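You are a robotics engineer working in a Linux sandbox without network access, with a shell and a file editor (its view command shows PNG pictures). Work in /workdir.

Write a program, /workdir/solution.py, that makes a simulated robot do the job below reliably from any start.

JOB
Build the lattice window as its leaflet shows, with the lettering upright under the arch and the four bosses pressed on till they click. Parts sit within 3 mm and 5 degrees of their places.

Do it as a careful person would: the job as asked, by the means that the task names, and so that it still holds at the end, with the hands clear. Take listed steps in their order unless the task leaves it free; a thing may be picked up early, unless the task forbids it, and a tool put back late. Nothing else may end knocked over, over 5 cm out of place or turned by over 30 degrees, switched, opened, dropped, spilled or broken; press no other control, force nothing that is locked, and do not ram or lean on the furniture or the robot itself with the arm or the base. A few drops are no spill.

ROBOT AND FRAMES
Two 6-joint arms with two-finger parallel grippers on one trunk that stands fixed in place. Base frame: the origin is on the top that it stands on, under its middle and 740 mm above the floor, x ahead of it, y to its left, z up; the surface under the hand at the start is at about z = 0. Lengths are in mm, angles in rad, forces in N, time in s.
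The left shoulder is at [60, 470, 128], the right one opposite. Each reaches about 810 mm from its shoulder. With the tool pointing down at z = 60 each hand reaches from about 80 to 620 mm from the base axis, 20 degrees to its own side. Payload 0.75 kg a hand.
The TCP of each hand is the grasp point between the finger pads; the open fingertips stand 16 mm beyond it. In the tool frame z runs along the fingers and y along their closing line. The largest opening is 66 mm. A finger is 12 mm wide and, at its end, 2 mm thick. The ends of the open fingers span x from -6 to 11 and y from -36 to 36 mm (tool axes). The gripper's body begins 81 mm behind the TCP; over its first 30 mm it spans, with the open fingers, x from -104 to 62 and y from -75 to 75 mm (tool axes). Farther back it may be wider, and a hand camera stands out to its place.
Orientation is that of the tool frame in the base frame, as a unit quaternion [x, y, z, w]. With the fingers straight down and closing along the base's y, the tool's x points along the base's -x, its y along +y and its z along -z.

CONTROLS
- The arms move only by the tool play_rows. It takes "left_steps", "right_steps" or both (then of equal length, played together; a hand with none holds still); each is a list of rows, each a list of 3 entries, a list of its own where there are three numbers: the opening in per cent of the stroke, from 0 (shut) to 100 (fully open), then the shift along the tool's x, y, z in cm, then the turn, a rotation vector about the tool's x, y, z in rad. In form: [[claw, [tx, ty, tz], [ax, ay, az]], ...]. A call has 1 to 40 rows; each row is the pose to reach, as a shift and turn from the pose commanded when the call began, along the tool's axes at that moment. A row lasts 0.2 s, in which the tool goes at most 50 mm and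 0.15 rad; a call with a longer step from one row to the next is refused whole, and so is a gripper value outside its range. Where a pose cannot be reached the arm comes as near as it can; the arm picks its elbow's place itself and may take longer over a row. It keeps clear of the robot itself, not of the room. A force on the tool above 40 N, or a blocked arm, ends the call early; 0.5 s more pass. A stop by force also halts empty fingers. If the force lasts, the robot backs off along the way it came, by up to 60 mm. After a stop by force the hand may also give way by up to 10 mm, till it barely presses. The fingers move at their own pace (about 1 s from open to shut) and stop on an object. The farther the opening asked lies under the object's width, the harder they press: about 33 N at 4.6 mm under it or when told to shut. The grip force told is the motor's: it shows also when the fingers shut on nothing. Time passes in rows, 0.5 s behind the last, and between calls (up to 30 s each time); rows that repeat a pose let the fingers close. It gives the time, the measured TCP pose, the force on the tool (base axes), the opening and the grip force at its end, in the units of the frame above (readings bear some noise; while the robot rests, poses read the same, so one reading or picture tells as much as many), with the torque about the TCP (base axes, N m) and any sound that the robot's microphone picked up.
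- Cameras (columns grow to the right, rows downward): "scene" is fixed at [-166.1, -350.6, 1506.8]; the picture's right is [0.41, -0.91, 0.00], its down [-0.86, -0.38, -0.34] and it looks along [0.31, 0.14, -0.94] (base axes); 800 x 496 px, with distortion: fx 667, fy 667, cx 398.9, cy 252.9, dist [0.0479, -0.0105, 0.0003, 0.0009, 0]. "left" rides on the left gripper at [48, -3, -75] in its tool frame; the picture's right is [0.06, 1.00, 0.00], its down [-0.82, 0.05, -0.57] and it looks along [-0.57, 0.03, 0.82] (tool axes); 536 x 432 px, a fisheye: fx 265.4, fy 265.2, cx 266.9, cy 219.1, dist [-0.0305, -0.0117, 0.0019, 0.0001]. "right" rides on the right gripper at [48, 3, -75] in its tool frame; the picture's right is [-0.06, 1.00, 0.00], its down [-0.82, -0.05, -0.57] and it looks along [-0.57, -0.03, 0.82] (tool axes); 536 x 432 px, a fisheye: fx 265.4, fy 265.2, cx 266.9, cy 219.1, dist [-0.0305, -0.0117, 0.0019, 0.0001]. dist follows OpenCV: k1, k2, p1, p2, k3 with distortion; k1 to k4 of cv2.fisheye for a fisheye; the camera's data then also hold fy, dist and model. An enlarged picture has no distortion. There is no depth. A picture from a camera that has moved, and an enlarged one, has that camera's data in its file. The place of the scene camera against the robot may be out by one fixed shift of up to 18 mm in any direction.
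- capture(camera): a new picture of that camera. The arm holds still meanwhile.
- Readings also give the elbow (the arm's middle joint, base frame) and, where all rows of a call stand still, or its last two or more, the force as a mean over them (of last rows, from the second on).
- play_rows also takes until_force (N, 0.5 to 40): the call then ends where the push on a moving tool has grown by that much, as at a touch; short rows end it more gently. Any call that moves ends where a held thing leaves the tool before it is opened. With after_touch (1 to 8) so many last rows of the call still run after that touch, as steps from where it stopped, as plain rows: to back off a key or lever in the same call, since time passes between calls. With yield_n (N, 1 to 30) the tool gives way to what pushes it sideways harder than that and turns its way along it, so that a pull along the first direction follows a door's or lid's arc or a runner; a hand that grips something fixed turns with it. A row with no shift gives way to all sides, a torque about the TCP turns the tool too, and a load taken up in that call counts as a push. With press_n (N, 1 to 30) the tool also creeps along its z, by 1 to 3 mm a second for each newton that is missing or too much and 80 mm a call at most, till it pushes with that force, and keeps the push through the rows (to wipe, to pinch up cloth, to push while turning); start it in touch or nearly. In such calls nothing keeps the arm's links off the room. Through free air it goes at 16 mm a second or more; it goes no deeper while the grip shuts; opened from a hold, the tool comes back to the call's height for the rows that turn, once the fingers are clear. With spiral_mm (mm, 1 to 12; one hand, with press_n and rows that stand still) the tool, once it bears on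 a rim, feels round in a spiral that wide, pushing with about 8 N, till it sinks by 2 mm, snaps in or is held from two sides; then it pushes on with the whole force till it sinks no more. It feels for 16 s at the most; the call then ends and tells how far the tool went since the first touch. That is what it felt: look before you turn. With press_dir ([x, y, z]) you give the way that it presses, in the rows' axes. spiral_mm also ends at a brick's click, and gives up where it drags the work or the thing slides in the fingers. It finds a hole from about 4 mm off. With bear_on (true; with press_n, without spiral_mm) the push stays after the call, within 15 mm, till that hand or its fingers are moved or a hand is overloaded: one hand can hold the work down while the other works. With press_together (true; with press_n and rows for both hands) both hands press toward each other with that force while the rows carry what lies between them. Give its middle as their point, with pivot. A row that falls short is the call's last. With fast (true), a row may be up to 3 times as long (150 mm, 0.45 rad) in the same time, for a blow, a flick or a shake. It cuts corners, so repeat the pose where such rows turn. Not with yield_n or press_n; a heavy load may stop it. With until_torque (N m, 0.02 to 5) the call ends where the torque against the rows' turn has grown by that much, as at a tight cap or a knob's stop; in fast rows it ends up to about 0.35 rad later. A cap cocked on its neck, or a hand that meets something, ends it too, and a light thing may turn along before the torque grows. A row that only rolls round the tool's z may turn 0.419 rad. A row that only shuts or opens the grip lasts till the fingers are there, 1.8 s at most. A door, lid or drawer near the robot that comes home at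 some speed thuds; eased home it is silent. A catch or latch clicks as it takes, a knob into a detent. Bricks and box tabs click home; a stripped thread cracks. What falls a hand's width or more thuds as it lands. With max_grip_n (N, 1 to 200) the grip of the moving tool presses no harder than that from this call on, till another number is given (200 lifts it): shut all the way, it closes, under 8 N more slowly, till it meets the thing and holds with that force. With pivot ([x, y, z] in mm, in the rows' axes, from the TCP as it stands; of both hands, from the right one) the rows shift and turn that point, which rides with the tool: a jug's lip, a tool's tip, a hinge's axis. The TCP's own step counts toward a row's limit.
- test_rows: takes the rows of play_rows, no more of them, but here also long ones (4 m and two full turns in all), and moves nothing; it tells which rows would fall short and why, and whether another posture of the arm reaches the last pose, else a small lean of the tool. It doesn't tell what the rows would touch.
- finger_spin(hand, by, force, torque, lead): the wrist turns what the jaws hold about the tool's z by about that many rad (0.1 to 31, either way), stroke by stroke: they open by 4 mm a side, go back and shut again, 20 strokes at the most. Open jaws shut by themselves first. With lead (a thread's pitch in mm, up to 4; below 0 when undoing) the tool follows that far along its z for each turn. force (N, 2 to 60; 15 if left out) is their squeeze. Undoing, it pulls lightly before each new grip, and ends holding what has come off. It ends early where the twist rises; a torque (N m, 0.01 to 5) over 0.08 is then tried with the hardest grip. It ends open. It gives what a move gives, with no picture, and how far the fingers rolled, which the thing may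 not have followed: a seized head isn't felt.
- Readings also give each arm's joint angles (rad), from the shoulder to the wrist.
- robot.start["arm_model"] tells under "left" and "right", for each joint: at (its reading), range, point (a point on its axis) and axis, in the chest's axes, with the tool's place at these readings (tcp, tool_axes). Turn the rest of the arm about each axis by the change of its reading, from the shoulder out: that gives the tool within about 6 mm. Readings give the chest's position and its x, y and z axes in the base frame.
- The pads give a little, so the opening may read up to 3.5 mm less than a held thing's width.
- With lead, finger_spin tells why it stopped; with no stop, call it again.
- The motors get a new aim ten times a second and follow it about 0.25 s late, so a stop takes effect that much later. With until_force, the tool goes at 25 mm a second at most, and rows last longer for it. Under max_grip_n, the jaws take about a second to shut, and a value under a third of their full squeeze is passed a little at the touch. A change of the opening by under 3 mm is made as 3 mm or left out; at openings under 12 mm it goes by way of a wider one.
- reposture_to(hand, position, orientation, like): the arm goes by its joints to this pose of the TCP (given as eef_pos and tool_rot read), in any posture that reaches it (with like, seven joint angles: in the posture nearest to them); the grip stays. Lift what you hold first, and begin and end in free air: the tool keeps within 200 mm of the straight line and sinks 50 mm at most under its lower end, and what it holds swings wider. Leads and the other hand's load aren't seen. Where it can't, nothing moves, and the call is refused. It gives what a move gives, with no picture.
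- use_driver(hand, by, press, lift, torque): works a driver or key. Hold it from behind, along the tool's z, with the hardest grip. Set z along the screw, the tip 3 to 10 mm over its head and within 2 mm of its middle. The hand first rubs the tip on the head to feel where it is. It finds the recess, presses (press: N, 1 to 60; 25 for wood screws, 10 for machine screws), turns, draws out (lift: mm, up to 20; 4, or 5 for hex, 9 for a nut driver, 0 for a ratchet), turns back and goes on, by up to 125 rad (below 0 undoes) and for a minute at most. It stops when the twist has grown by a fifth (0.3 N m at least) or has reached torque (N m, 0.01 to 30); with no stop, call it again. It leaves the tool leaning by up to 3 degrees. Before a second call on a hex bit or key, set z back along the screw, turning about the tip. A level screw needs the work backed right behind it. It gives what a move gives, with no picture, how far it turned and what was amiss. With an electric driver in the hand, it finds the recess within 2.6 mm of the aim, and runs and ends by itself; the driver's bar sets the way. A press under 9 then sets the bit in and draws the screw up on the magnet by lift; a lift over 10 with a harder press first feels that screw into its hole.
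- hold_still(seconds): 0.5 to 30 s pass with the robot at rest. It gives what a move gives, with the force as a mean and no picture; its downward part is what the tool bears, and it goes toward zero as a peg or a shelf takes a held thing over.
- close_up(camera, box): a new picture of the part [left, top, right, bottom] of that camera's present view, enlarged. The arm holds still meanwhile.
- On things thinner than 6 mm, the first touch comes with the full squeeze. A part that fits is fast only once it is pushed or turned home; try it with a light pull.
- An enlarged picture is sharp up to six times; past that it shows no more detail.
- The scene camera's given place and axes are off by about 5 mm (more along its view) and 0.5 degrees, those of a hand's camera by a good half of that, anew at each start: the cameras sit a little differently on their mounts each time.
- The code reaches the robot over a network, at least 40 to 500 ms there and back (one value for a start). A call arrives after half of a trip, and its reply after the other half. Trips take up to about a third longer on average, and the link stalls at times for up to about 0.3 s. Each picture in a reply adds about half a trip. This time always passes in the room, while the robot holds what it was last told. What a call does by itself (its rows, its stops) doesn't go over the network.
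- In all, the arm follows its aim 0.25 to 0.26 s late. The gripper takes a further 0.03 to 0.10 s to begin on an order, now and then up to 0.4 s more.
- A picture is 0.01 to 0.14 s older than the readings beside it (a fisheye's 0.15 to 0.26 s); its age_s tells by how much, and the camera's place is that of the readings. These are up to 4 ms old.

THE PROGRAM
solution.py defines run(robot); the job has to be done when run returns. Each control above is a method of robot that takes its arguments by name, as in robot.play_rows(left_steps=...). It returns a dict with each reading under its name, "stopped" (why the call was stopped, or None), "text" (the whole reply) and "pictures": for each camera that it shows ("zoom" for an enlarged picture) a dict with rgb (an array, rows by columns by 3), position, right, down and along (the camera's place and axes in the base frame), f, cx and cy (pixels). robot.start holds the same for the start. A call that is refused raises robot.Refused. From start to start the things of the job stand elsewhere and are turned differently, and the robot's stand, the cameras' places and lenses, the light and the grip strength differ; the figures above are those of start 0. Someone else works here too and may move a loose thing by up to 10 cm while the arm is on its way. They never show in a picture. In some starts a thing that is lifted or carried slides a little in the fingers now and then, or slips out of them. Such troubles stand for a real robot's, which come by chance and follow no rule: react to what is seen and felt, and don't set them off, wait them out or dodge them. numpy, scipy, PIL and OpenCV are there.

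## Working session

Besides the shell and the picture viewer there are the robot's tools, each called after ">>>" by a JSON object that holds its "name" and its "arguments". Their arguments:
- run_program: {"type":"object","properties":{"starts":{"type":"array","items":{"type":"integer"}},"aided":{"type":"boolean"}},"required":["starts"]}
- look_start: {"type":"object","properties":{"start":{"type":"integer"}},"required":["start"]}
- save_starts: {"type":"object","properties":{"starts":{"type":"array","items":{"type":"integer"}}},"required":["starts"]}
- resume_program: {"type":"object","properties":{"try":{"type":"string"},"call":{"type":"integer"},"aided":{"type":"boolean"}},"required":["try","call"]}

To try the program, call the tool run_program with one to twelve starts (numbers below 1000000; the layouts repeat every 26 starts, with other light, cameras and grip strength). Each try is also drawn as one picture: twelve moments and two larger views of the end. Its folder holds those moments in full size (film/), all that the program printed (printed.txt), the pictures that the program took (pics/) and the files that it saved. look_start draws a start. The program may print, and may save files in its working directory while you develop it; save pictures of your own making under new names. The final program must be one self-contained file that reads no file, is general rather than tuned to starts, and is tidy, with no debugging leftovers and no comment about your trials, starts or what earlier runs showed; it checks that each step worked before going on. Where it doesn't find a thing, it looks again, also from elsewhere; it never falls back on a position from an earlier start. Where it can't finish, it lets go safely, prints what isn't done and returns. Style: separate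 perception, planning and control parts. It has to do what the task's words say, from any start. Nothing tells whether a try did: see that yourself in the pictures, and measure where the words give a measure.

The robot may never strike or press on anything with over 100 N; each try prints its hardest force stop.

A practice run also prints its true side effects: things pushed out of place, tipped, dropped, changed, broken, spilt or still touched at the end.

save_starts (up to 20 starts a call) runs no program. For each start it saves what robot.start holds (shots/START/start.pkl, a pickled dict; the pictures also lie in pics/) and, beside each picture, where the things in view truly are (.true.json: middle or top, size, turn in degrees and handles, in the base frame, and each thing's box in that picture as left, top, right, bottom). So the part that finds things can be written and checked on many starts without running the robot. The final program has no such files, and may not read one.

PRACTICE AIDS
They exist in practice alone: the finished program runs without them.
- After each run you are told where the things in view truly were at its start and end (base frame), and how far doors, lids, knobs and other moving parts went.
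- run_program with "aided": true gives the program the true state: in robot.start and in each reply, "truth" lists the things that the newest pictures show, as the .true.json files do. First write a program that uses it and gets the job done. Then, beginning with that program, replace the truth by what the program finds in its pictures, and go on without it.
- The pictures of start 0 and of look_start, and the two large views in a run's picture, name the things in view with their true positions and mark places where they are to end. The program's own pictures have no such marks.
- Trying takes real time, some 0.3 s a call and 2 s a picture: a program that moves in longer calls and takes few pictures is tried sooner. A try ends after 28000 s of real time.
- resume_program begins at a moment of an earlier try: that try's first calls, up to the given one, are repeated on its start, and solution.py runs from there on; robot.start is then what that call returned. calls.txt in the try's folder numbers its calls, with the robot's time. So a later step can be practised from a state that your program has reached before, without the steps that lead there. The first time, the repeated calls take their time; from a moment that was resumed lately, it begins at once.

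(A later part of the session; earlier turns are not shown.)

>>> {"name": "run_program", "arguments": {"starts": [27,28,29,30,33,34,35,36]}}

```text
start 27: the program ran to its end; ended at 1411 s after 710 calls; force stops 0; side effects: none; picture: runs/019_start27/film.png
truly, at the start (base frame, mm): long lattice bar middle [282.0, 280.0, 8.0], turned 77.0 degrees; long lattice bar middle [81.0, 201.0, 8.0], turned -82.0 degrees; long lattice bar middle [154.0, 266.0, 8.0], turned -108.0 degrees; flowered lattice bar middle [479.0, -382.0, 8.0], turned 42.0 degrees; flowered lattice bar middle [156.0, 46.0, 8.0], turned 85.0 degrees; flowered lattice bar middle [247.0, -205.0, 8.0], turned -176.0 degrees; flowered lattice bar middle [255.0, -382.0, 8.0], turned -156.0 degrees; window jamb middle [189.0, -155.0, 8.0], turned 4.0 degrees; window jamb middle [277.0, -535.0, 8.0], turned -34.0 degrees; window sill middle [378.0, 333.0, 8.0], turned -89.0 degrees; arched lintel middle [459.0, 355.0, 8.0], turned -90.0 degrees; corner boss middle [471.0, 6.0, 8.0], turned -5.0 degrees; corner boss middle [464.0, -122.0, 8.0], turned -153.0 degrees; corner boss middle [314.0, -254.0, 8.0], turned -6.0 degrees; corner boss middle [455.0, -477.0, 8.0], turned 64.0 degrees; window frame middle [320.0, 0.0, 24.0], turned -90.0 degrees
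truly, at the end (base frame, mm): long lattice bar middle [282.0, 1.0, 14.0], turned 90.0 degrees; long lattice bar middle [358.0, 1.0, 14.0], turned -90.0 degrees; long lattice bar middle [320.0, 1.0, 14.0], turned -90.0 degrees; flowered lattice bar middle [319.0, 20.0, 14.0], turned 0.0 degrees; flowered lattice bar middle [320.0, 58.0, 14.0], turned 180.0 degrees; flowered lattice bar middle [320.0, -56.0, 14.0], turned -180.0 degrees; flowered lattice bar middle [320.0, -17.0, 14.0], turned -180.0 degrees; window jamb middle [320.0, -101.0, 30.0], turned 0.0 degrees; window jamb middle [320.0, 104.0, 30.0], turned -180.0 degrees; window sill middle [236.0, 1.0, 30.0], turned -90.0 degrees; arched lintel middle [415.0, 2.0, 30.0], turned -90.0 degrees; corner boss middle [404.0, 104.0, 47.0], turned -68.0 degrees; corner boss middle [236.0, 104.0, 47.0], turned -129.0 degrees; corner boss middle [236.0, -102.0, 47.0], turned 45.0 degrees; corner boss middle [404.0, -102.0, 47.0], turned 112.0 degrees
Trying again, since the boss is not where it was.
The window is built.

start 28: the program ran to its end; ended at 1984 s after 1112 calls; force stops 0; side effects: none; picture: runs/019_start28/film.png
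truly, at the start (base frame, mm): long lattice bar middle [45.0, 137.0, 8.0], turned 156.0 degrees; long lattice bar middle [189.0, 341.0, 8.0], turned -112.0 degrees; long lattice bar middle [264.0, 382.0, 8.0], turned -84.0 degrees; flowered lattice bar middle [216.0, -131.0, 8.0], turned 13.0 degrees; flowered lattice bar middle [510.0, -271.0, 8.0], turned -17.0 degrees; flowered lattice bar middle [301.0, -481.0, 8.0], turned -142.0 degrees; flowered lattice bar middle [190.0, -244.0, 8.0], turned -174.0 degrees; window jamb middle [257.0, -346.0, 8.0], turned 1.0 degrees; window jamb middle [284.0, -389.0, 8.0], turned 0.0 degrees; window sill middle [328.0, 360.0, 8.0], turned -90.0 degrees; arched lintel middle [397.0, 366.0, 8.0], turned -88.0 degrees; corner boss middle [396.0, -118.0, 8.0], turned -32.0 degrees; corner boss middle [407.0, -24.0, 8.0], turned 83.0 degrees; corner boss middle [411.0, -452.0, 8.0], turned 21.0 degrees; corner boss middle [345.0, -189.0, 8.0], turned 6.0 degrees; window frame middle [270.0, 50.0, 24.0], turned -90.0 degrees
truly, at the end (base frame, mm): long lattice bar middle [269.0, 50.0, 14.0], turned 90.0 degrees; long lattice bar middle [307.0, 50.0, 14.0], turned -90.0 degrees; long lattice bar middle [231.0, 50.0, 14.0], turned -90.0 degrees; flowered lattice bar middle [268.0, 69.0, 14.0], turned -180.0 degrees; flowered lattice bar middle [268.0, 31.0, 14.0], turned 0.0 degrees; flowered lattice bar middle [269.0, -7.0, 14.0], turned 180.0 degrees; flowered lattice bar middle [269.0, 107.0, 14.0], turned 0.0 degrees; window jamb middle [269.0, 153.0, 30.0], turned 180.0 degrees; window jamb middle [269.0, -53.0, 30.0], turned 0.0 degrees; window sill middle [185.0, 49.0, 30.0], turned -90.0 degrees; arched lintel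 middle [365.0, 49.0, 30.0], turned -90.0 degrees; corner boss middle [185.0, 153.0, 47.0], turned -23.0 degrees; corner boss middle [353.0, 153.0, 47.0], turned 92.0 degrees; corner boss middle [185.0, -53.0, 47.0], turned 90.0 degrees; corner boss middle [353.0, -53.0, 47.0], turned 23.0 degrees
Trying again, since the long bar is not where it was.
The window is built.

start 29: the program ran to its end; ended at 1634 s after 794 calls; force stops 1, the hardest at 43 N; side effects: none; picture: runs/019_start29/film.png
truly, at the start (base frame, mm): long lattice bar middle [290.0, 256.0, 8.0], turned 93.0 degrees; long lattice bar middle [244.0, 227.0, 8.0], turned -90.0 degrees; long lattice bar middle [107.0, 71.0, 8.0], turned -82.0 degrees; flowered lattice bar middle [115.0, -167.0, 8.0], turned -118.0 degrees; flowered lattice bar middle [195.0, -285.0, 8.0], turned 5.0 degrees; flowered lattice bar middle [229.0, -400.0, 8.0], turned 6.0 degrees; flowered lattice bar middle [571.0, -474.0, 8.0], turned 89.0 degrees; window jamb middle [334.0, -480.0, 8.0], turned -11.0 degrees; window jamb middle [291.0, -588.0, 8.0], turned -161.0 degrees; window sill middle [346.0, 342.0, 8.0], turned 83.0 degrees; arched lintel middle [507.0, 270.0, 8.0], turned -129.0 degrees; corner boss middle [430.0, -342.0, 8.0], turned -110.0 degrees; corner boss middle [472.0, -159.0, 8.0], turned 54.0 degrees; corner boss middle [490.0, -495.0, 8.0], turned 86.0 degrees; corner boss middle [486.0, -541.0, 8.0], turned -173.0 degrees; window frame middle [320.0, -100.0, 24.0], turned -90.0 degrees
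truly, at the end (base frame, mm): long lattice bar middle [320.0, -100.0, 14.0], turned 90.0 degrees; long lattice bar middle [282.0, -100.0, 14.0], turned -90.0 degrees; long lattice bar middle [358.0, -100.0, 14.0], turned -90.0 degrees; flowered lattice bar middle [320.0, -157.0, 14.0], turned 180.0 degrees; flowered lattice bar middle [321.0, -119.0, 14.0], turned 0.0 degrees; flowered lattice bar middle [321.0, -80.0, 14.0], turned 0.0 degrees; flowered lattice bar middle [321.0, -42.0, 14.0], turned 180.0 degrees; window jamb middle [321.0, 3.0, 30.0], turned 0.0 degrees; window jamb middle [320.0, -203.0, 30.0], turned -180.0 degrees; window sill middle [236.0, -100.0, 30.0], turned -90.0 degrees; arched lintel middle [417.0, -100.0, 30.0], turned -90.0 degrees; corner boss middle [405.0, 2.0, 47.0], turned -67.0 degrees; corner boss middle [235.0, -202.0, 47.0], turned -22.0 degrees; corner boss middle [237.0, 4.0, 47.0], turned 132.0 degrees; corner boss middle [403.0, -204.0, 47.0], turned -122.0 degrees; window frame middle [320.0, -100.0, 24.0], turned -90.0 degrees
Trying again, since the flowered bar is not where it was.
The window is built.

start 30: the program ran to its end; ended at 1369 s after 732 calls; force stops 0; side effects: none; picture: runs/019_start30/film.png
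truly, at the start (base frame, mm): long lattice bar middle [130.0, 274.0, 8.0], turned -102.0 degrees; long lattice bar middle [278.0, 266.0, 8.0], turned 92.0 degrees; long lattice bar middle [213.0, 239.0, 8.0], turned -89.0 degrees; flowered lattice bar middle [305.0, -190.0, 8.0], turned 0.0 degrees; flowered lattice bar middle [263.0, -241.0, 8.0], turned 9.0 degrees; flowered lattice bar middle [358.0, -297.0, 8.0], turned 1.0 degrees; flowered lattice bar middle [183.0, -339.0, 8.0], turned -7.0 degrees; window jamb middle [437.0, -415.0, 8.0], turned -23.0 degrees; window jamb middle [300.0, -550.0, 8.0], turned 163.0 degrees; window sill middle [364.0, 329.0, 8.0], turned -90.0 degrees; arched lintel middle [453.0, 293.0, 8.0], turned -93.0 degrees; corner boss middle [357.0, -156.0, 8.0], turned -4.0 degrees; corner boss middle [649.0, -302.0, 8.0], turned 158.0 degrees; corner boss middle [427.0, -166.0, 8.0], turned 88.0 degrees; corner boss middle [187.0, -121.0, 8.0], turned 111.0 degrees; window frame middle [320.0, 0.0, 24.0], turned -90.0 degrees
truly, at the end (base frame, mm): long lattice bar middle [358.0, 0.0, 14.0], turned -90.0 degrees; long lattice bar middle [282.0, 0.0, 14.0], turned 90.0 degrees; long lattice bar middle [320.0, 0.0, 14.0], turned -90.0 degrees; flowered lattice bar middle [321.0, -19.0, 14.0], turned 0.0 degrees; flowered lattice bar middle [320.0, -57.0, 14.0], turned 0.0 degrees; flowered lattice bar middle [320.0, 20.0, 14.0], turned 0.0 degrees; flowered lattice bar middle [321.0, 57.0, 14.0], turned -180.0 degrees; window jamb middle [320.0, 103.0, 30.0], turned -179.0 degrees; window jamb middle [321.0, -103.0, 30.0], turned -180.0 degrees; window sill middle [237.0, -1.0, 30.0], turned -90.0 degrees; arched lintel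 middle [416.0, 1.0, 30.0], turned -90.0 degrees; corner boss middle [237.0, -103.0, 47.0], turned 23.0 degrees; corner boss middle [236.0, 103.0, 47.0], turned -127.0 degrees; corner boss middle [405.0, -103.0, 47.0], turned 16.0 degrees; corner boss middle [404.0, 103.0, 47.0], turned 128.0 degrees
Trying again, since the jamb is not where it was.
Trying again, since the fingers do not get down beside the boss.
The window is built.

start 33: the program ran to its end; ended at 1247 s after 613 calls; force stops 6, the hardest at 54 N; side effects: none; picture: runs/019_start33/film.png
truly, at the start (base frame, mm): long lattice bar middle [133.0, 190.0, 8.0], turned -99.0 degrees; long lattice bar middle [240.0, 400.0, 8.0], turned 98.0 degrees; long lattice bar middle [293.0, 289.0, 8.0], turned -95.0 degrees; flowered lattice bar middle [276.0, -509.0, 8.0], turned -29.0 degrees; flowered lattice bar middle [329.0, -240.0, 8.0], turned 5.0 degrees; flowered lattice bar middle [566.0, -435.0, 8.0], turned 98.0 degrees; flowered lattice bar middle [381.0, -166.0, 8.0], turned 4.0 degrees; window jamb middle [296.0, -405.0, 8.0], turned -10.0 degrees; window jamb middle [302.0, -295.0, 8.0], turned 7.0 degrees; window sill middle [381.0, 343.0, 8.0], turned -88.0 degrees; arched lintel middle [444.0, 383.0, 8.0], turned -90.0 degrees; corner boss middle [515.0, -236.0, 8.0], turned -73.0 degrees; corner boss middle [452.0, -30.0, 8.0], turned -63.0 degrees; corner boss middle [123.0, -213.0, 8.0], turned 165.0 degrees; corner boss middle [507.0, -285.0, 8.0], turned -70.0 degrees; window frame middle [320.0, 0.0, 24.0], turned -90.0 degrees
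truly, at the end (base frame, mm): long lattice bar middle [133.0, 190.0, 8.0], turned -99.0 degrees; long lattice bar middle [332.0, 250.0, 6.0], turned 89.0 degrees; long lattice bar middle [232.0, 263.0, 8.0], turned 73.0 degrees; flowered lattice bar middle [442.0, -349.0, 6.0], turned -2.0 degrees; flowered lattice bar middle [329.0, -240.0, 8.0], turned 5.0 degrees; flowered lattice bar middle [566.0, -435.0, 8.0], turned 98.0 degrees; flowered lattice bar middle [381.0, -166.0, 8.0], turned 4.0 degrees; window jamb middle [296.0, -405.0, 8.0], turned -10.0 degrees; window jamb middle [302.0, -295.0, 8.0], turned 7.0 degrees; window sill middle [381.0, 343.0, 8.0], turned -88.0 degrees; arched lintel middle [444.0, 383.0, 8.0], turned -90.0 degrees; corner boss middle [515.0, -236.0, 8.0], turned -73.0 degrees; corner boss middle [452.0, -30.0, 8.0], turned -63.0 degrees; corner boss middle [123.0, -213.0, 8.0], turned 165.0 degrees; corner boss middle [507.0, -285.0, 8.0], turned -70.0 degrees
Trying again, since the flowered bar slipped out of the fingers.
Trying again, since something lies under the flowered bar.
Trying again, since something lies under the flowered bar.
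Trying again, since the long bar slipped out of the fingers.
Trying again, since something lies under the flowered bar.
Trying again, since the left arm was stopped: stopped in row 7 (left hand): the force on the tool passed its limit at 42 N (the readings are from after the stop); the commanded pose is now the measured one.
Trying again, since the long bar slipped out of the fingers.
Trying again, since something lies under the flowered bar.
The window is not finished: too many tries with a long bar failed; not in place: 3 x long bar, 4 x flowered bar, 2 x jamb, 1 x sill, 1 x lintel, 4 x boss.

start 34: the program ran to its end; ended at 1184 s after 663 calls; force stops 0; side effects: none; picture: runs/019_start34/film.png
truly, at the start (base frame, mm): long lattice bar middle [178.0, 281.0, 8.0], turned -151.0 degrees; long lattice bar middle [115.0, 44.0, 8.0], turned 64.0 degrees; long lattice bar middle [309.0, 170.0, 8.0], turned -80.0 degrees; flowered lattice bar middle [314.0, -253.0, 8.0], turned 6.0 degrees; flowered lattice bar middle [167.0, -345.0, 8.0], turned -178.0 degrees; flowered lattice bar middle [305.0, -399.0, 8.0], turned 2.0 degrees; flowered lattice bar middle [477.0, -374.0, 8.0], turned 93.0 degrees; window jamb middle [402.0, -649.0, 8.0], turned -10.0 degrees; window jamb middle [322.0, -512.0, 8.0], turned -31.0 degrees; window sill middle [368.0, 199.0, 8.0], turned -91.0 degrees; arched lintel middle [435.0, 202.0, 8.0], turned -90.0 degrees; corner boss middle [539.0, -410.0, 8.0], turned 47.0 degrees; corner boss middle [438.0, -261.0, 8.0], turned 22.0 degrees; corner boss middle [478.0, -203.0, 8.0], turned 96.0 degrees; corner boss middle [568.0, -492.0, 8.0], turned -23.0 degrees; window frame middle [320.0, -100.0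, 24.0], turned -90.0 degrees
truly, at the end (base frame, mm): long lattice bar middle [321.0, -101.0, 14.0], turned -90.0 degrees; long lattice bar middle [359.0, -101.0, 14.0], turned 90.0 degrees; long lattice bar middle [283.0, -101.0, 14.0], turned -90.0 degrees; flowered lattice bar middle [320.0, -158.0, 14.0], turned 0.0 degrees; flowered lattice bar middle [321.0, -82.0, 14.0], turned 180.0 degrees; flowered lattice bar middle [321.0, -120.0, 14.0], turned 0.0 degrees; flowered lattice bar middle [320.0, -44.0, 14.0], turned 0.0 degrees; window jamb middle [321.0, -204.0, 30.0], turned 0.0 degrees; window jamb middle [321.0, 2.0, 30.0], turned 0.0 degrees; window sill middle [237.0, -101.0, 30.0], turned -90.0 degrees; arched lintel middle [417.0, -101.0, 30.0], turned -90.0 degrees; corner boss middle [404.0, 2.0, 47.0], turned 67.0 degrees; corner boss middle [404.0, -204.0, 47.0], turned 113.0 degrees; corner boss middle [236.0, 2.0, 47.0], turned 1.0 degrees; corner boss middle [236.0, -204.0, 47.0], turned 22.0 degrees; window frame middle [320.0, -101.0, 24.0], turned -90.0 degrees
The window is built.

start 35: the program ran to its end; ended at 1205 s after 668 calls; force stops 0; side effects: none; picture: runs/019_start35/film.png
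truly, at the start (base frame, mm): long lattice bar middle [149.0, 298.0, 8.0], turned -123.0 degrees; long lattice bar middle [171.0, 69.0, 8.0], turned 74.0 degrees; long lattice bar middle [283.0, 299.0, 8.0], turned -72.0 degrees; flowered lattice bar middle [441.0, -237.0, 8.0], turned 70.0 degrees; flowered lattice bar middle [277.0, -150.0, 8.0], turned 6.0 degrees; flowered lattice bar middle [292.0, -283.0, 8.0], turned -7.0 degrees; flowered lattice bar middle [305.0, -328.0, 8.0], turned 0.0 degrees; window jamb middle [295.0, -383.0, 8.0], turned 13.0 degrees; window jamb middle [335.0, -541.0, 8.0], turned 30.0 degrees; window sill middle [401.0, 311.0, 8.0], turned -90.0 degrees; arched lintel middle [468.0, 297.0, 8.0], turned -94.0 degrees; corner boss middle [537.0, -328.0, 8.0], turned -34.0 degrees; corner boss middle [460.0, 4.0, 8.0], turned 121.0 degrees; corner boss middle [461.0, -373.0, 8.0], turned -169.0 degrees; corner boss middle [219.0, -201.0, 8.0], turned -7.0 degrees; window frame middle [320.0, 0.0, 24.0], turned -90.0 degrees
truly, at the end (base frame, mm): long lattice bar middle [282.0, 1.0, 14.0], turned -90.0 degrees; long lattice bar middle [358.0, 1.0, 14.0], turned 90.0 degrees; long lattice bar middle [320.0, 1.0, 14.0], turned -90.0 degrees; flowered lattice bar middle [319.0, 21.0, 14.0], turned 0.0 degrees; flowered lattice bar middle [320.0, -18.0, 14.0], turned 0.0 degrees; flowered lattice bar middle [320.0, 58.0, 14.0], turned -180.0 degrees; flowered lattice bar middle [319.0, -56.0, 14.0], turned 0.0 degrees; window jamb middle [320.0, -102.0, 30.0], turned 0.0 degrees; window jamb middle [321.0, 104.0, 30.0], turned -180.0 degrees; window sill middle [236.0, 1.0, 30.0], turned -90.0 degrees; arched lintel middle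 [417.0, 1.0, 30.0], turned -90.0 degrees; corner boss middle [236.0, 104.0, 47.0], turned 42.0 degrees; corner boss middle [404.0, 104.0, 47.0], turned 89.0 degrees; corner boss middle [404.0, -102.0, 47.0], turned -159.0 degrees; corner boss middle [236.0, -102.0, 47.0], turned 0.0 degrees
The window is built.

start 36: the program ran to its end; ended at 1975 s after 1069 calls; force stops 1, the hardest at 44 N; side effects: none; picture: runs/019_start36/film.png
truly, at the start (base frame, mm): long lattice bar middle [327.0, 361.0, 8.0], turned -90.0 degrees; long lattice bar middle [90.0, 176.0, 8.0], turned 90.0 degrees; long lattice bar middle [148.0, 144.0, 8.0], turned -95.0 degrees; flowered lattice bar middle [147.0, -173.0, 8.0], turned 15.0 degrees; flowered lattice bar middle [333.0, -195.0, 8.0], turned -7.0 degrees; flowered lattice bar middle [288.0, -281.0, 8.0], turned 18.0 degrees; flowered lattice bar middle [577.0, -353.0, 8.0], turned 127.0 degrees; window jamb middle [336.0, -379.0, 8.0], turned -3.0 degrees; window jamb middle [281.0, -436.0, 8.0], turned -4.0 degrees; window sill middle [247.0, 404.0, 8.0], turned 86.0 degrees; arched lintel middle [398.0, 362.0, 8.0], turned -98.0 degrees; corner boss middle [464.0, -153.0, 8.0], turned 99.0 degrees; corner boss middle [355.0, -499.0, 8.0], turned 32.0 degrees; corner boss middle [321.0, -555.0, 8.0], turned 92.0 degrees; corner boss middle [444.0, -267.0, 8.0], turned -106.0 degrees; window frame middle [320.0, 0.0, 24.0], turned -90.0 degrees
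truly, at the end (base frame, mm): long lattice bar middle [282.0, 0.0, 14.0], turned -91.0 degrees; long lattice bar middle [358.0, -1.0, 14.0], turned 90.0 degrees; long lattice bar middle [320.0, 0.0, 14.0], turned -90.0 degrees; flowered lattice bar middle [320.0, 57.0, 14.0], turned 180.0 degrees; flowered lattice bar middle [319.0, -19.0, 14.0], turned 0.0 degrees; flowered lattice bar middle [319.0, -58.0, 14.0], turned 0.0 degrees; flowered lattice bar middle [319.0, 19.0, 14.0], turned 180.0 degrees; window jamb middle [319.0, -103.0, 30.0], turned 0.0 degrees; window jamb middle [320.0, 102.0, 30.0], turned 180.0 degrees; window sill middle [235.0, 0.0, 30.0], turned -90.0 degrees; arched lintel middle [416.0, -2.0, 30.0], turned -91.0 degrees; corner boss middle [237.0, 104.0, 47.0], turned 133.0 degrees; corner boss middle [235.0, -102.0, 47.0], turned 116.0 degrees; corner boss middle [403.0, -104.0, 47.0], turned 157.0 degrees; corner boss middle [376.0, 128.0, 8.0], turned 151.0 degrees
Trying again, since the long bar is not where it was.
Trying again, since the flowered bar slipped out of the fingers.
Trying again, since the jamb slipped out of the fingers.
Trying again, since the boss slipped out of the fingers.
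Trying again, since the boss is not where it was.
Trying again, since the boss is not where it was.
Trying again, since the boss is not where it was.
Trying again, since the boss is not where it was.
Trying again, since the boss does not show in its seat.
Trying again, since the boss is not where it was.
Trying again, since the left arm was stopped: stopped in row 8 (left hand): the force on the tool passed its limit at 44 N (the readings are from after the stop); the commanded pose is now the measured one.
The window is not finished: too many tries with a boss failed; not in place: 1 x boss.
```

```bash
cd /workdir; python3 dev/st.py 019; grep "SLIP\|MISHAP\|UNSEATED\|lost" runs/019*/notes.txt | cut -c10-170
```

```text
27 appr 191 lo2 lo2 lo2 fl1 fl1 fl2 fl3 ja1 ja> ja1 si si1 li1 bo!514 bo1 bo1 bo5 bo1
28 appr 243 lo1 lo> lo!132 lo2 lo2 lo> lo3 lo> lo2 lo> lo3 lo> lo2 lo3 lo> lo3 lo> lo2 fl2 fl2 fl1 fl> fl1 ja1 ja> ja1 si si2 li1 bo1 bo1 bo1 bo1
29 appr 210 lo2 lo1 lo2 fl!263 fl1 fl1 fl1 fl1 ja1 ja3 si2 li> li1 bo1 bo1 bo1 bo2
30 appr 179 lo3 lo1 lo2 fl1 fl1 fl1 fl1 ja2 ja> ja!409 ja1 si si1 li2 bo1 bo1 bo!630 bo1 bo1
33 appr 46 fl>!122 fl> lo> lo> fl>!214 lo> fl> lo> fl>!361 lo>!392 fl>!418 lo> fl>!478 lo> fl> lo>!563 fl>!587
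34 appr 146 lo1 lo3 lo3 fl1 fl1 fl1 fl2 ja1 ja1 si si1 li> li1 bo1 bo1 bo1 bo1
35 appr 142 lo3 lo4 lo3 fl1 fl1 fl1 fl1 ja1 ja> ja1 si si1 bo> li1 bo1 bo1 bo1 bo2
36 appr 263 lo2 lo!161 lo1 lo3 lo> lo1 fl!326 fl1 fl3 fl2 fl2 ja!511 ja1 ja> ja1 si1 li1 bo1 bo1 bo2 bo>!832 bo> bo!878 bo!900 bo!922 bo!944 bo4!1027 bo>!1040 bo!1057
hover sd [0.49 0.37 4.26 2.44 2.54 2.13] mean [ 0.03  0.04 18.61 -0.16  0.04  0.24] 174
grip mean [-0.15  0.15 -0.07] sd [0.81 0.89 0.99] max [3.9 2.3 7. ]
long 29 score>= 0.81 z -0.8 5.2 pitch 62.2 xy 2.3
flowered 28 score>= 0.78 z -0.2 1.4 pitch 28.2 xy 1.2
jamb 14 score>= 0.82 z -0.4 0.8 pitch 7.3 xy 1.2
sill 7 score>= 0.84 z 0.4 1.3 pitch 16.7 xy 1.0
lintel 7 score>= 0.81 z -0.5 0.2 pitch 4.0 xy 0.9
boss 28 score>= 0.15 z -4.1 6.8 pitch 17.7 xy 2.5
start27/notes.txt:514 MISHAP the boss is not where it was
start28/notes.txt:107 UNSEATED
start28/notes.txt:132 MISHAP the long bar is not where it was
start28/notes.txt:224 UNSEATED
start28/notes.txt:289 UNSEATED
start28/notes.txt:341 UNSEATED
start28/notes.txt:403 UNSEATED
start28/notes.txt:507 UNSEATED
start28/notes.txt:568 UNSEATED
start29/notes.txt:263 MISHAP the flowered bar is not where it was
start30/notes.txt:409 MISHAP the jamb is not where it was
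start30/notes.txt:630 MISHAP the fingers do not get down beside the boss
start33/notes.txt:122 SLIP [209.7 334. 68.2]
start33/notes.txt:122 MISHAP the flowered bar slipped out of the fingers
start33/notes.txt:214 MISHAP something lies under the flowered bar
start33/notes.txt:361 MISHAP something lies under the flowered bar
start33/notes.txt:392 SLIP [ 385.4 -333.7 65.6]
start33/notes.txt:392 MISHAP the long bar slipped out of the fingers
start33/notes.txt:418 MISHAP something lies under the flowered bar
start33/notes.txt:478 MISHAP the left arm was stopped: stopped in row 7 (left hand): the force on the tool passed its limit at 42 N (the readings are from after 
start33/notes.txt:563 SLIP [ 419.7 -334.3 64.8]
start33/notes.txt:563 MISHAP the long bar slipped out of the fingers
start33/notes.txt:587 MISHAP something lies under the flowered bar
start36/notes.txt:161 MISHAP the long bar is not where it was
start36/notes.txt:263 UNSEATED
start36/notes.txt:326 SLIP [ 337.1 -190.8 22.7]
start36/notes.txt:326 MISHAP the flowered bar slipped out of the fingers
start36/notes.txt:511 SLIP [ 343.8 -372.9 23. ]
start36/notes.txt:511 MISHAP the jamb slipped out of the fingers
start36/notes.txt:832 SLIP [ 359.3 -119.3 64.8]
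start36/notes.txt:832 MISHAP the boss slipped out of the fingers
start36/notes.txt:878 MISHAP the boss is not where it was
start36/notes.txt:900 MISHAP the boss is not where it was
start36/notes.txt:922 MISHAP the boss is not where it was
start36/notes.txt:944 MISHAP the boss is not where it was
start36/notes.txt:1027 MISHAP the boss does not show in its seat
start36/notes.txt:1040 MISHAP the boss is not where it was
start36/notes.txt:1057 MISHAP the left arm was stopped: stopped in row 8 (left hand): the force on the tool passed its limit at 44 N (the readings are from after
```

```bash
cd /workdir; cut -c1-140 runs/019_start33/notes.txt | grep -v "appr\|frame\|CHECK" | head -75
```

```text
72   blob lintel 0 0.74 [418.2 375.7 0. ] 296.00
72   blob jamb 0 0.75 [ 290.7 -302.1 0. ] 189.28
72   blob jamb 0 0.74 [ 284. -412.6 0. ] 188.85
72   blob sill 0 0.83 [367.6 335.6 0. ] 100.00
72   blob boss 0 0.83 [ 502.2 -242.7 0. ] 28.54
72   blob boss 0 0.82 [439.2 -36.7 0. ] 25.65
72   blob boss 0 0.82 [ 495.4 -291.9 0. ] 24.27
72   blob boss 0 0.79 [ 111. -221.2 0. ] 19.65
72   blob long bar 0 0.73 [279.3 281.3 0. ] 208.89
72   blob flowered bar 0 0.71 [ 368.4 -173.4 0. ] 164.00
72   blob flowered bar 0 0.77 [ 317.1 -247.7 0. ] 168.76
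72   blob flowered bar 0 0.72 [ 555.3 -441.7 0. ] 165.74
72   blob flowered bar 2 0.69 [228.5 374.4 0. ] 191.26
72   blob long bar 0 0.62 [121.4 181.8 0. ] 163.21
72   blob flowered bar 0 0.69 [ 264.9 -517.2 0. ] 78.87
108   blob long bar 2 0.63 [ 247.9 -507.4 0. ] 78.89
109 MOVE flowered bar left 1.08 seat None from [228.5 374.4] to [212.2 282. ] grip -19.00 0.00
113   part 0.76 175.35 [-0.4 -0.2 0. 1. -1.6 -2.7]
116   part 0.71 171.15 [ 0.2 -0.3 -0. 1.1 0.1 2.1]
117   at grip [-0.3 0.8 -0.8 1.5 -0.2 -0.1]
118   width 11.20 [-0.1 0.4 -0.5 2.8 1.2 -0.1]
120   held 0.67 0.67 153.15 [-0.5 -0.1 -0.6 -1.3 9.9 6.7]
122    TEXT stopped in row 19 (left hand): the held thing left the tool; the commanded pose is now the measured one
122 SLIP [209.7 334. 68.2]
122 MISHAP the flowered bar slipped out of the fingers
129   blob flowered bar 1 0.60 [240.3 359.4 11.2] 107.48
130 MOVE flowered bar left 0.24 seat None from [240.3 359.4] to [212.9 281.1] grip 19.00 0.00
132   part 0.73 130.75 [ 1.1 1.5 -1.5 78.3 9.9 -2.7]
134   part 0.64 163.65 [-0.1 0.4 0.4 24.1 -4.3 -1. ]
135   at grip [-0.6 1.2 -0.1 20.9 1.8 -5.7]
136   width 14.90 [-0.2 1.1 0.2 21. 1.8 -5.7]
138   held 0.59 0.59 164.15 [-0.1 0.1 -0. -6.2 0.5 7. ]
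141   held 0.67 0.68 169.15 [ 1.6 0.3 -2.6 -5.9 -22.7 -3.7]
144   touch [0. 0.7 0.6] 19.61 [1.6, -1.4, 5.8] [0.07, 0.32, -0.09]
145   touch [0.2 0.9 1.1] 18.51 [2.2, -1.3, 7.5] [0.01, 0.38, -0.17]
146   touch [0.1 1. 2.5] 18.30 [-1.6, 1.7, 10.7] [-0.1, -0.02, -0.08]
147   touch [0. 1.1 4. ] 18.20 [-2.5, 2.1, 15.0] [-0.11, -0.06, -0.06]
159   blob flowered bar 2 0.69 [288.3 258.2 0. ] 192.47
159   blob flowered bar 1 0.68 [225.9 318.9 0. ] 203.03
160 MOVE long bar right 1.83 seat None from [ 247.9 -507.4] to [ 410. -364.2] grip 0.00 0.00
163   part 0.76 184.80 [ 0.6 -0.2 -0.6 0.3 -0.4 7.2]
166   part 0.83 281.00 [-0.6 0.1 -0.8 4.8 0.6 2.3]
167   at grip [ 0.7 1.4 -0.4 -10.5 6.5 -1.4]
168   width 11.20 [ 0.6 1.5 -0.1 -10.5 6.5 -1.4]
170   held 0.54 0.54 145.00 [-0.2 -0.3 -0.8 0.8 17.4 -7.6]
173   held 0.79 0.82 145.00 [ -1.1 0.4 -2.9 -2.7 -36.5 4.8]
176   touch [-2. 2.1 0.2] 20.24 [-1.6, 0.8, 4.9] [0.13, 0.15, 0.2]
177   touch [-1.5 2. 0.6] 19.14 [-5.7, 0.5, 5.7] [0.07, -0.05, 0.11]
178   touch [-1.2 2. 1.5] 18.55 [-1.9, 0.3, 5.3] [0.15, 0.0, 0.2]
179   touch [-1. 2. 1.9] 17.46 [-4.6, -1.5, 6.6] [0.12, 0.02, 0.21]
180   touch [-0.8 2. 3.4] 17.45 [-4.3, -1.4, 8.8] [0.09, 0.04, 0.15]
192   blob long bar 1 0.61 [ 446. -374.1 6.4] 160.00
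193 MOVE long bar right 0.60 seat None from [ 446. -374.1] to [ 420. -339.] grip 0.00 0.00
195   part 0.52 215.00 [ -0.1 -1. -5.6 -10.2 11.9 19.9]
196 MOVE flowered bar left 56.70 seat None from [288.3 258.2] to [182.1 201.3] grip -19.00 0.00
199   part 0.72 187.35 [ 0.1 0.1 -0.7 -0. -1.5 -4.4]
202   part 0.70 172.15 [ 0.6 -0.1 -0.8 0.4 -0.6 1.7]
203   at grip [ 0.4 1. -0.4 -1.8 0.8 -7.6]
204   width 11.20 [ 0.4 1. -0.2 -1.8 0.8 -7.6]
206   held 0.65 0.65 153.15 [-0.9 -0.2 -0.6 0.9 21.4 4.5]
210   held 0.75 0.80 157.15 [-1.1 0.3 -2.1 3.4 6.6 -1.5]
214 MISHAP something lies under the flowered bar
218   held 0.67 0.67 155.15 [ 1.2 -0.2 2.6 -3.7 -13.6 8.6]
221    TEXT stopped in row 2 (left hand): the force on the tool passed its limit at 45 N (the readings are from after the stop); the command
224   held 0.59 0.62 153.00 [ 0.9 -0.2 2.1 -2. 57.2 -5.4]
226    TEXT stopped in row 8 (left hand): the force on the tool passed its limit at 54 N (the readings are from after the stop); the command
229   held 0.63 0.65 155.00 [ 0. 0.1 0.2 3.4 -1.9 -1.1]
231    TEXT stopped in row 7 (left hand): the force on the tool passed its limit at 53 N (the readings are from after the stop); the command
234   held 0.60 0.60 156.00 [ 0.1 -0. 0.2 0.1 2.9 -2.1]
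236    TEXT stopped in row 8 (left hand): the force on the tool passed its limit at 49 N (the readings are from after the stop); the command
245   blob flowered bar 1 0.65 [225.9 317.9 0. ] 123.47
246 MOVE long bar right 0.59 seat None from [ 446.6 -373.4] to [ 420. -339.] grip 0.00 0.00
249   part 0.54 222.55 [ 0.3 -0.7 -0.7 -0. 0.6 -6.6]
252   part 0.52 213.50 [ 0. -0.2 -0.5 1.1 1.1 -3.9]
254   at grip [-0.3 0.4 0.1 0.5 1.6 -9.6]
```

```bash
cd /workdir && cut -c1-140 runs/019_start28/notes.txt | grep -v "appr\|CHECK" | sed -n '/MOVE/,$p' | head -42; grep -B3 UNSEATED runs/019_start{28,36}/notes.txt | grep "SEATED \|down" | cut -c 14-
```

```text
73 MOVE long bar left 0.15 seat 1 from [ 39.2 124.2] to [263.5 37.3] grip 0.00 0.00
76   part 0.73 333.35 [ 0.4 -0.7 0.1 -0.3 -0.4 -1.1]
81   part 0.74 320.15 [ 0. -0.1 -0.4 -2.7 1.8 -1. ]
83   at grip [-0.3 0.1 0.2 -2.1 0.3 0.6]
84   width 11.20 [0.2 0.6 1.5 0. 0.4 1. ]
87   held 0.57 0.57 184.00 [-0.1 -0.3 1.2 -7. 13.4 0.3]
92   held 0.69 0.69 162.00 [ 0.1 0.2 0.3 3. -11.5 1.5]
95   frame 0.69 376.20 [-0.3 -0.2 0.1 2.2 0.9 0.8]
96   held 0.81 0.83 239.60 [-0.3 -0.1 0.5 5.3 -6.9 0.6]
100   hover [ 0.4 -0.3 19.3 0.3 3.9 -0.2]
101   peck [ 0.5 0.1 9. 3.7 1.2 -2.1]
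102   down [-0.5 0.1 0.3 -1.2 2.2 -4. ]
107   frame 0.72 683.05 [ 0. 0. 0.3 -0.2 -0.2 0.4]
107  SEATED 0.85 311.60 [ 1.8 0.6 3.7 -0.1 -47.9 -3.2]
107 UNSEATED
108 MOVE long bar left 0.13 seat None from [263. 39.1] to [450. 362.] grip 0.00 0.00
110   part 0.88 314.20 [-0.3 0.2 -0.3 3.6 8.1 -0.3]
112   part 0.84 199.85 [ -1.4 -0.4 -3.2 -12.2 34.3 0.6]
113   at grip [ 0.7 -0.5 0.5 9.9 35.3 2.6]
114   width 11.20 [ 0.9 -0.2 0.8 5.6 36.4 2.8]
116   held 0.77 0.77 274.00 [-1.7 -0.1 0.9 2.7 32.9 4.8]
120   held 0.72 0.72 270.00 [-0.4 0. -0.6 -5.4 12.9 -3.7]
127 MOVE long bar left 0.21 seat 0 from [259.9 369.3] to [225.5 37.6] grip 0.00 0.00
130   part 0.71 221.35 [ 0.2 0.3 -0.3 0.8 -0.4 2. ]
132   part 0.02 213.15 [ 0. 0.4 -0. -0.1 -0. -0.5]
132 MISHAP the long bar is not where it was
142   blob long bar 0 0.69 [281.9 312.3 0. ] 203.15
142   blob long bar 0 0.11 [516.3 300.8 0. ] 66.00
143 MOVE long bar left 0.15 seat 0 from [281.9 312.3] to [225.5 37.6] grip 0.00 0.00
145   part 0.70 334.20 [-0.4 -0. -0.4 -1.7 -0.3 -0. ]
147   part 0.67 267.75 [-0.1 -0. 0. -1.5 0.1 -1.7]
148   at grip [-1. -0.9 -1.2 -0.9 -1.1 7.2]
149   width 11.20 [-1. -0.9 -1.1 -0.9 -1.1 7.3]
151   held 0.65 0.65 186.00 [ 0.9 -0.2 -1. -3.5 10.3 5.7]
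154   held 0.69 0.69 160.60 [ 0.3 0.1 0.4 1.3 -13.9 0.7]
157   frame 0.67 338.45 [-0. -0.6 0.1 3. 0.4 0.5]
158   held 0.80 0.80 274.00 [ 0.2 0. 0.9 5.7 -5. -2.1]
164   hover [-0.2 0.2 19.9 0.2 -1. -2.9]
165   peck [-0.8 0.2 11.3 -2.6 7. 3.2]
166   down [-0.8 0.1 7.2 -4.5 13. 1.9]
170   frame 0.68 342.75 [ 0.2 -0.5 0. 2.7 -0.8 -0.6]
171   held 0.73 0.72 185.35 [-0.3 -0.1 0.2 9.3 50.5 -3.6]
t28/notes.txt-102   down [-0.5 0.1 0.3 -1.2 2.2 -4. ]
t28/notes.txt-107  SEATED 0.85 311.60 [ 1.8 0.6 3.7 -0.1 -47.9 -3.2]
t28/notes.txt-219   down [ 0. 0. 0.7 -4.1 -1. 4.2]
t28/notes.txt-224  SEATED 0.85 305.70 [ 1.2 0.1 4.4 -1.3 -49.8 2.9]
t28/notes.txt-284   down [ 0.8 0.6 0.5 -3.5 0.1 -1.4]
t28/notes.txt-289  SEATED 0.84 216.20 [ 2.2 0.6 3.9 2.6 -38.2 0.6]
t28/notes.txt-336   down [ 0.6 0.1 0.6 -5.3 1.7 2.4]
t28/notes.txt-341  SEATED 0.87 304.40 [ 1.3 0.3 3.6 -0.6 -42.5 -1.3]
t28/notes.txt-398   down [ 0.1 0.2 0.6 -5.4 2.2 0.2]
t28/notes.txt-403  SEATED 0.86 309.80 [ 2. 0.6 3.6 0.3 -35.7 -0.6]
t28/notes.txt-502   down [ 0.2 0.8 0.4 -0.9 0.5 1.4]
t28/notes.txt-507  SEATED 0.89 248.85 [ 1.6 0.9 5.2 1.4 -62.2 0.3]
t28/notes.txt-563   down [ 0.6 0.1 0.7 -8.3 1.4 -0.3]
t28/notes.txt-568  SEATED 0.88 306.00 [ 2.1 0.3 3.8 2.3 -39.3 -0.8]
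t36/notes.txt-258   down [-0. 0.8 0.3 0.4 -3.2 -2.7]
t36/notes.txt-263  SEATED 0.84 184.55 [ 1.5 0.6 4. 1.3 -43.2 -2. ]
```

```bash
cd /workdir && wc -l src/*.py && ls runs | tail -30
```

```text
  108 src/a_base.py
  253 src/b_kit.py
  229 src/c_vision.py
  314 src/d_scene.py
  105 src/e_chain.py
  251 src/f_plan.py
  210 src/g_arm.py
  375 src/h_job.py
 1845 total
008_start4
008_start7
009_start1
009_start4
010_start1
011_start0
011_start11
011_start2
011_start24
012_start26
012_start31
012_start32
012_start50
013_start26
013_start31
013_start32
013_start50
014_start26
015_start26
016_start26
017_start26
018_start26
019_start27
019_start28
019_start29
019_start30
019_start33
019_start34
019_start35
019_start36
```

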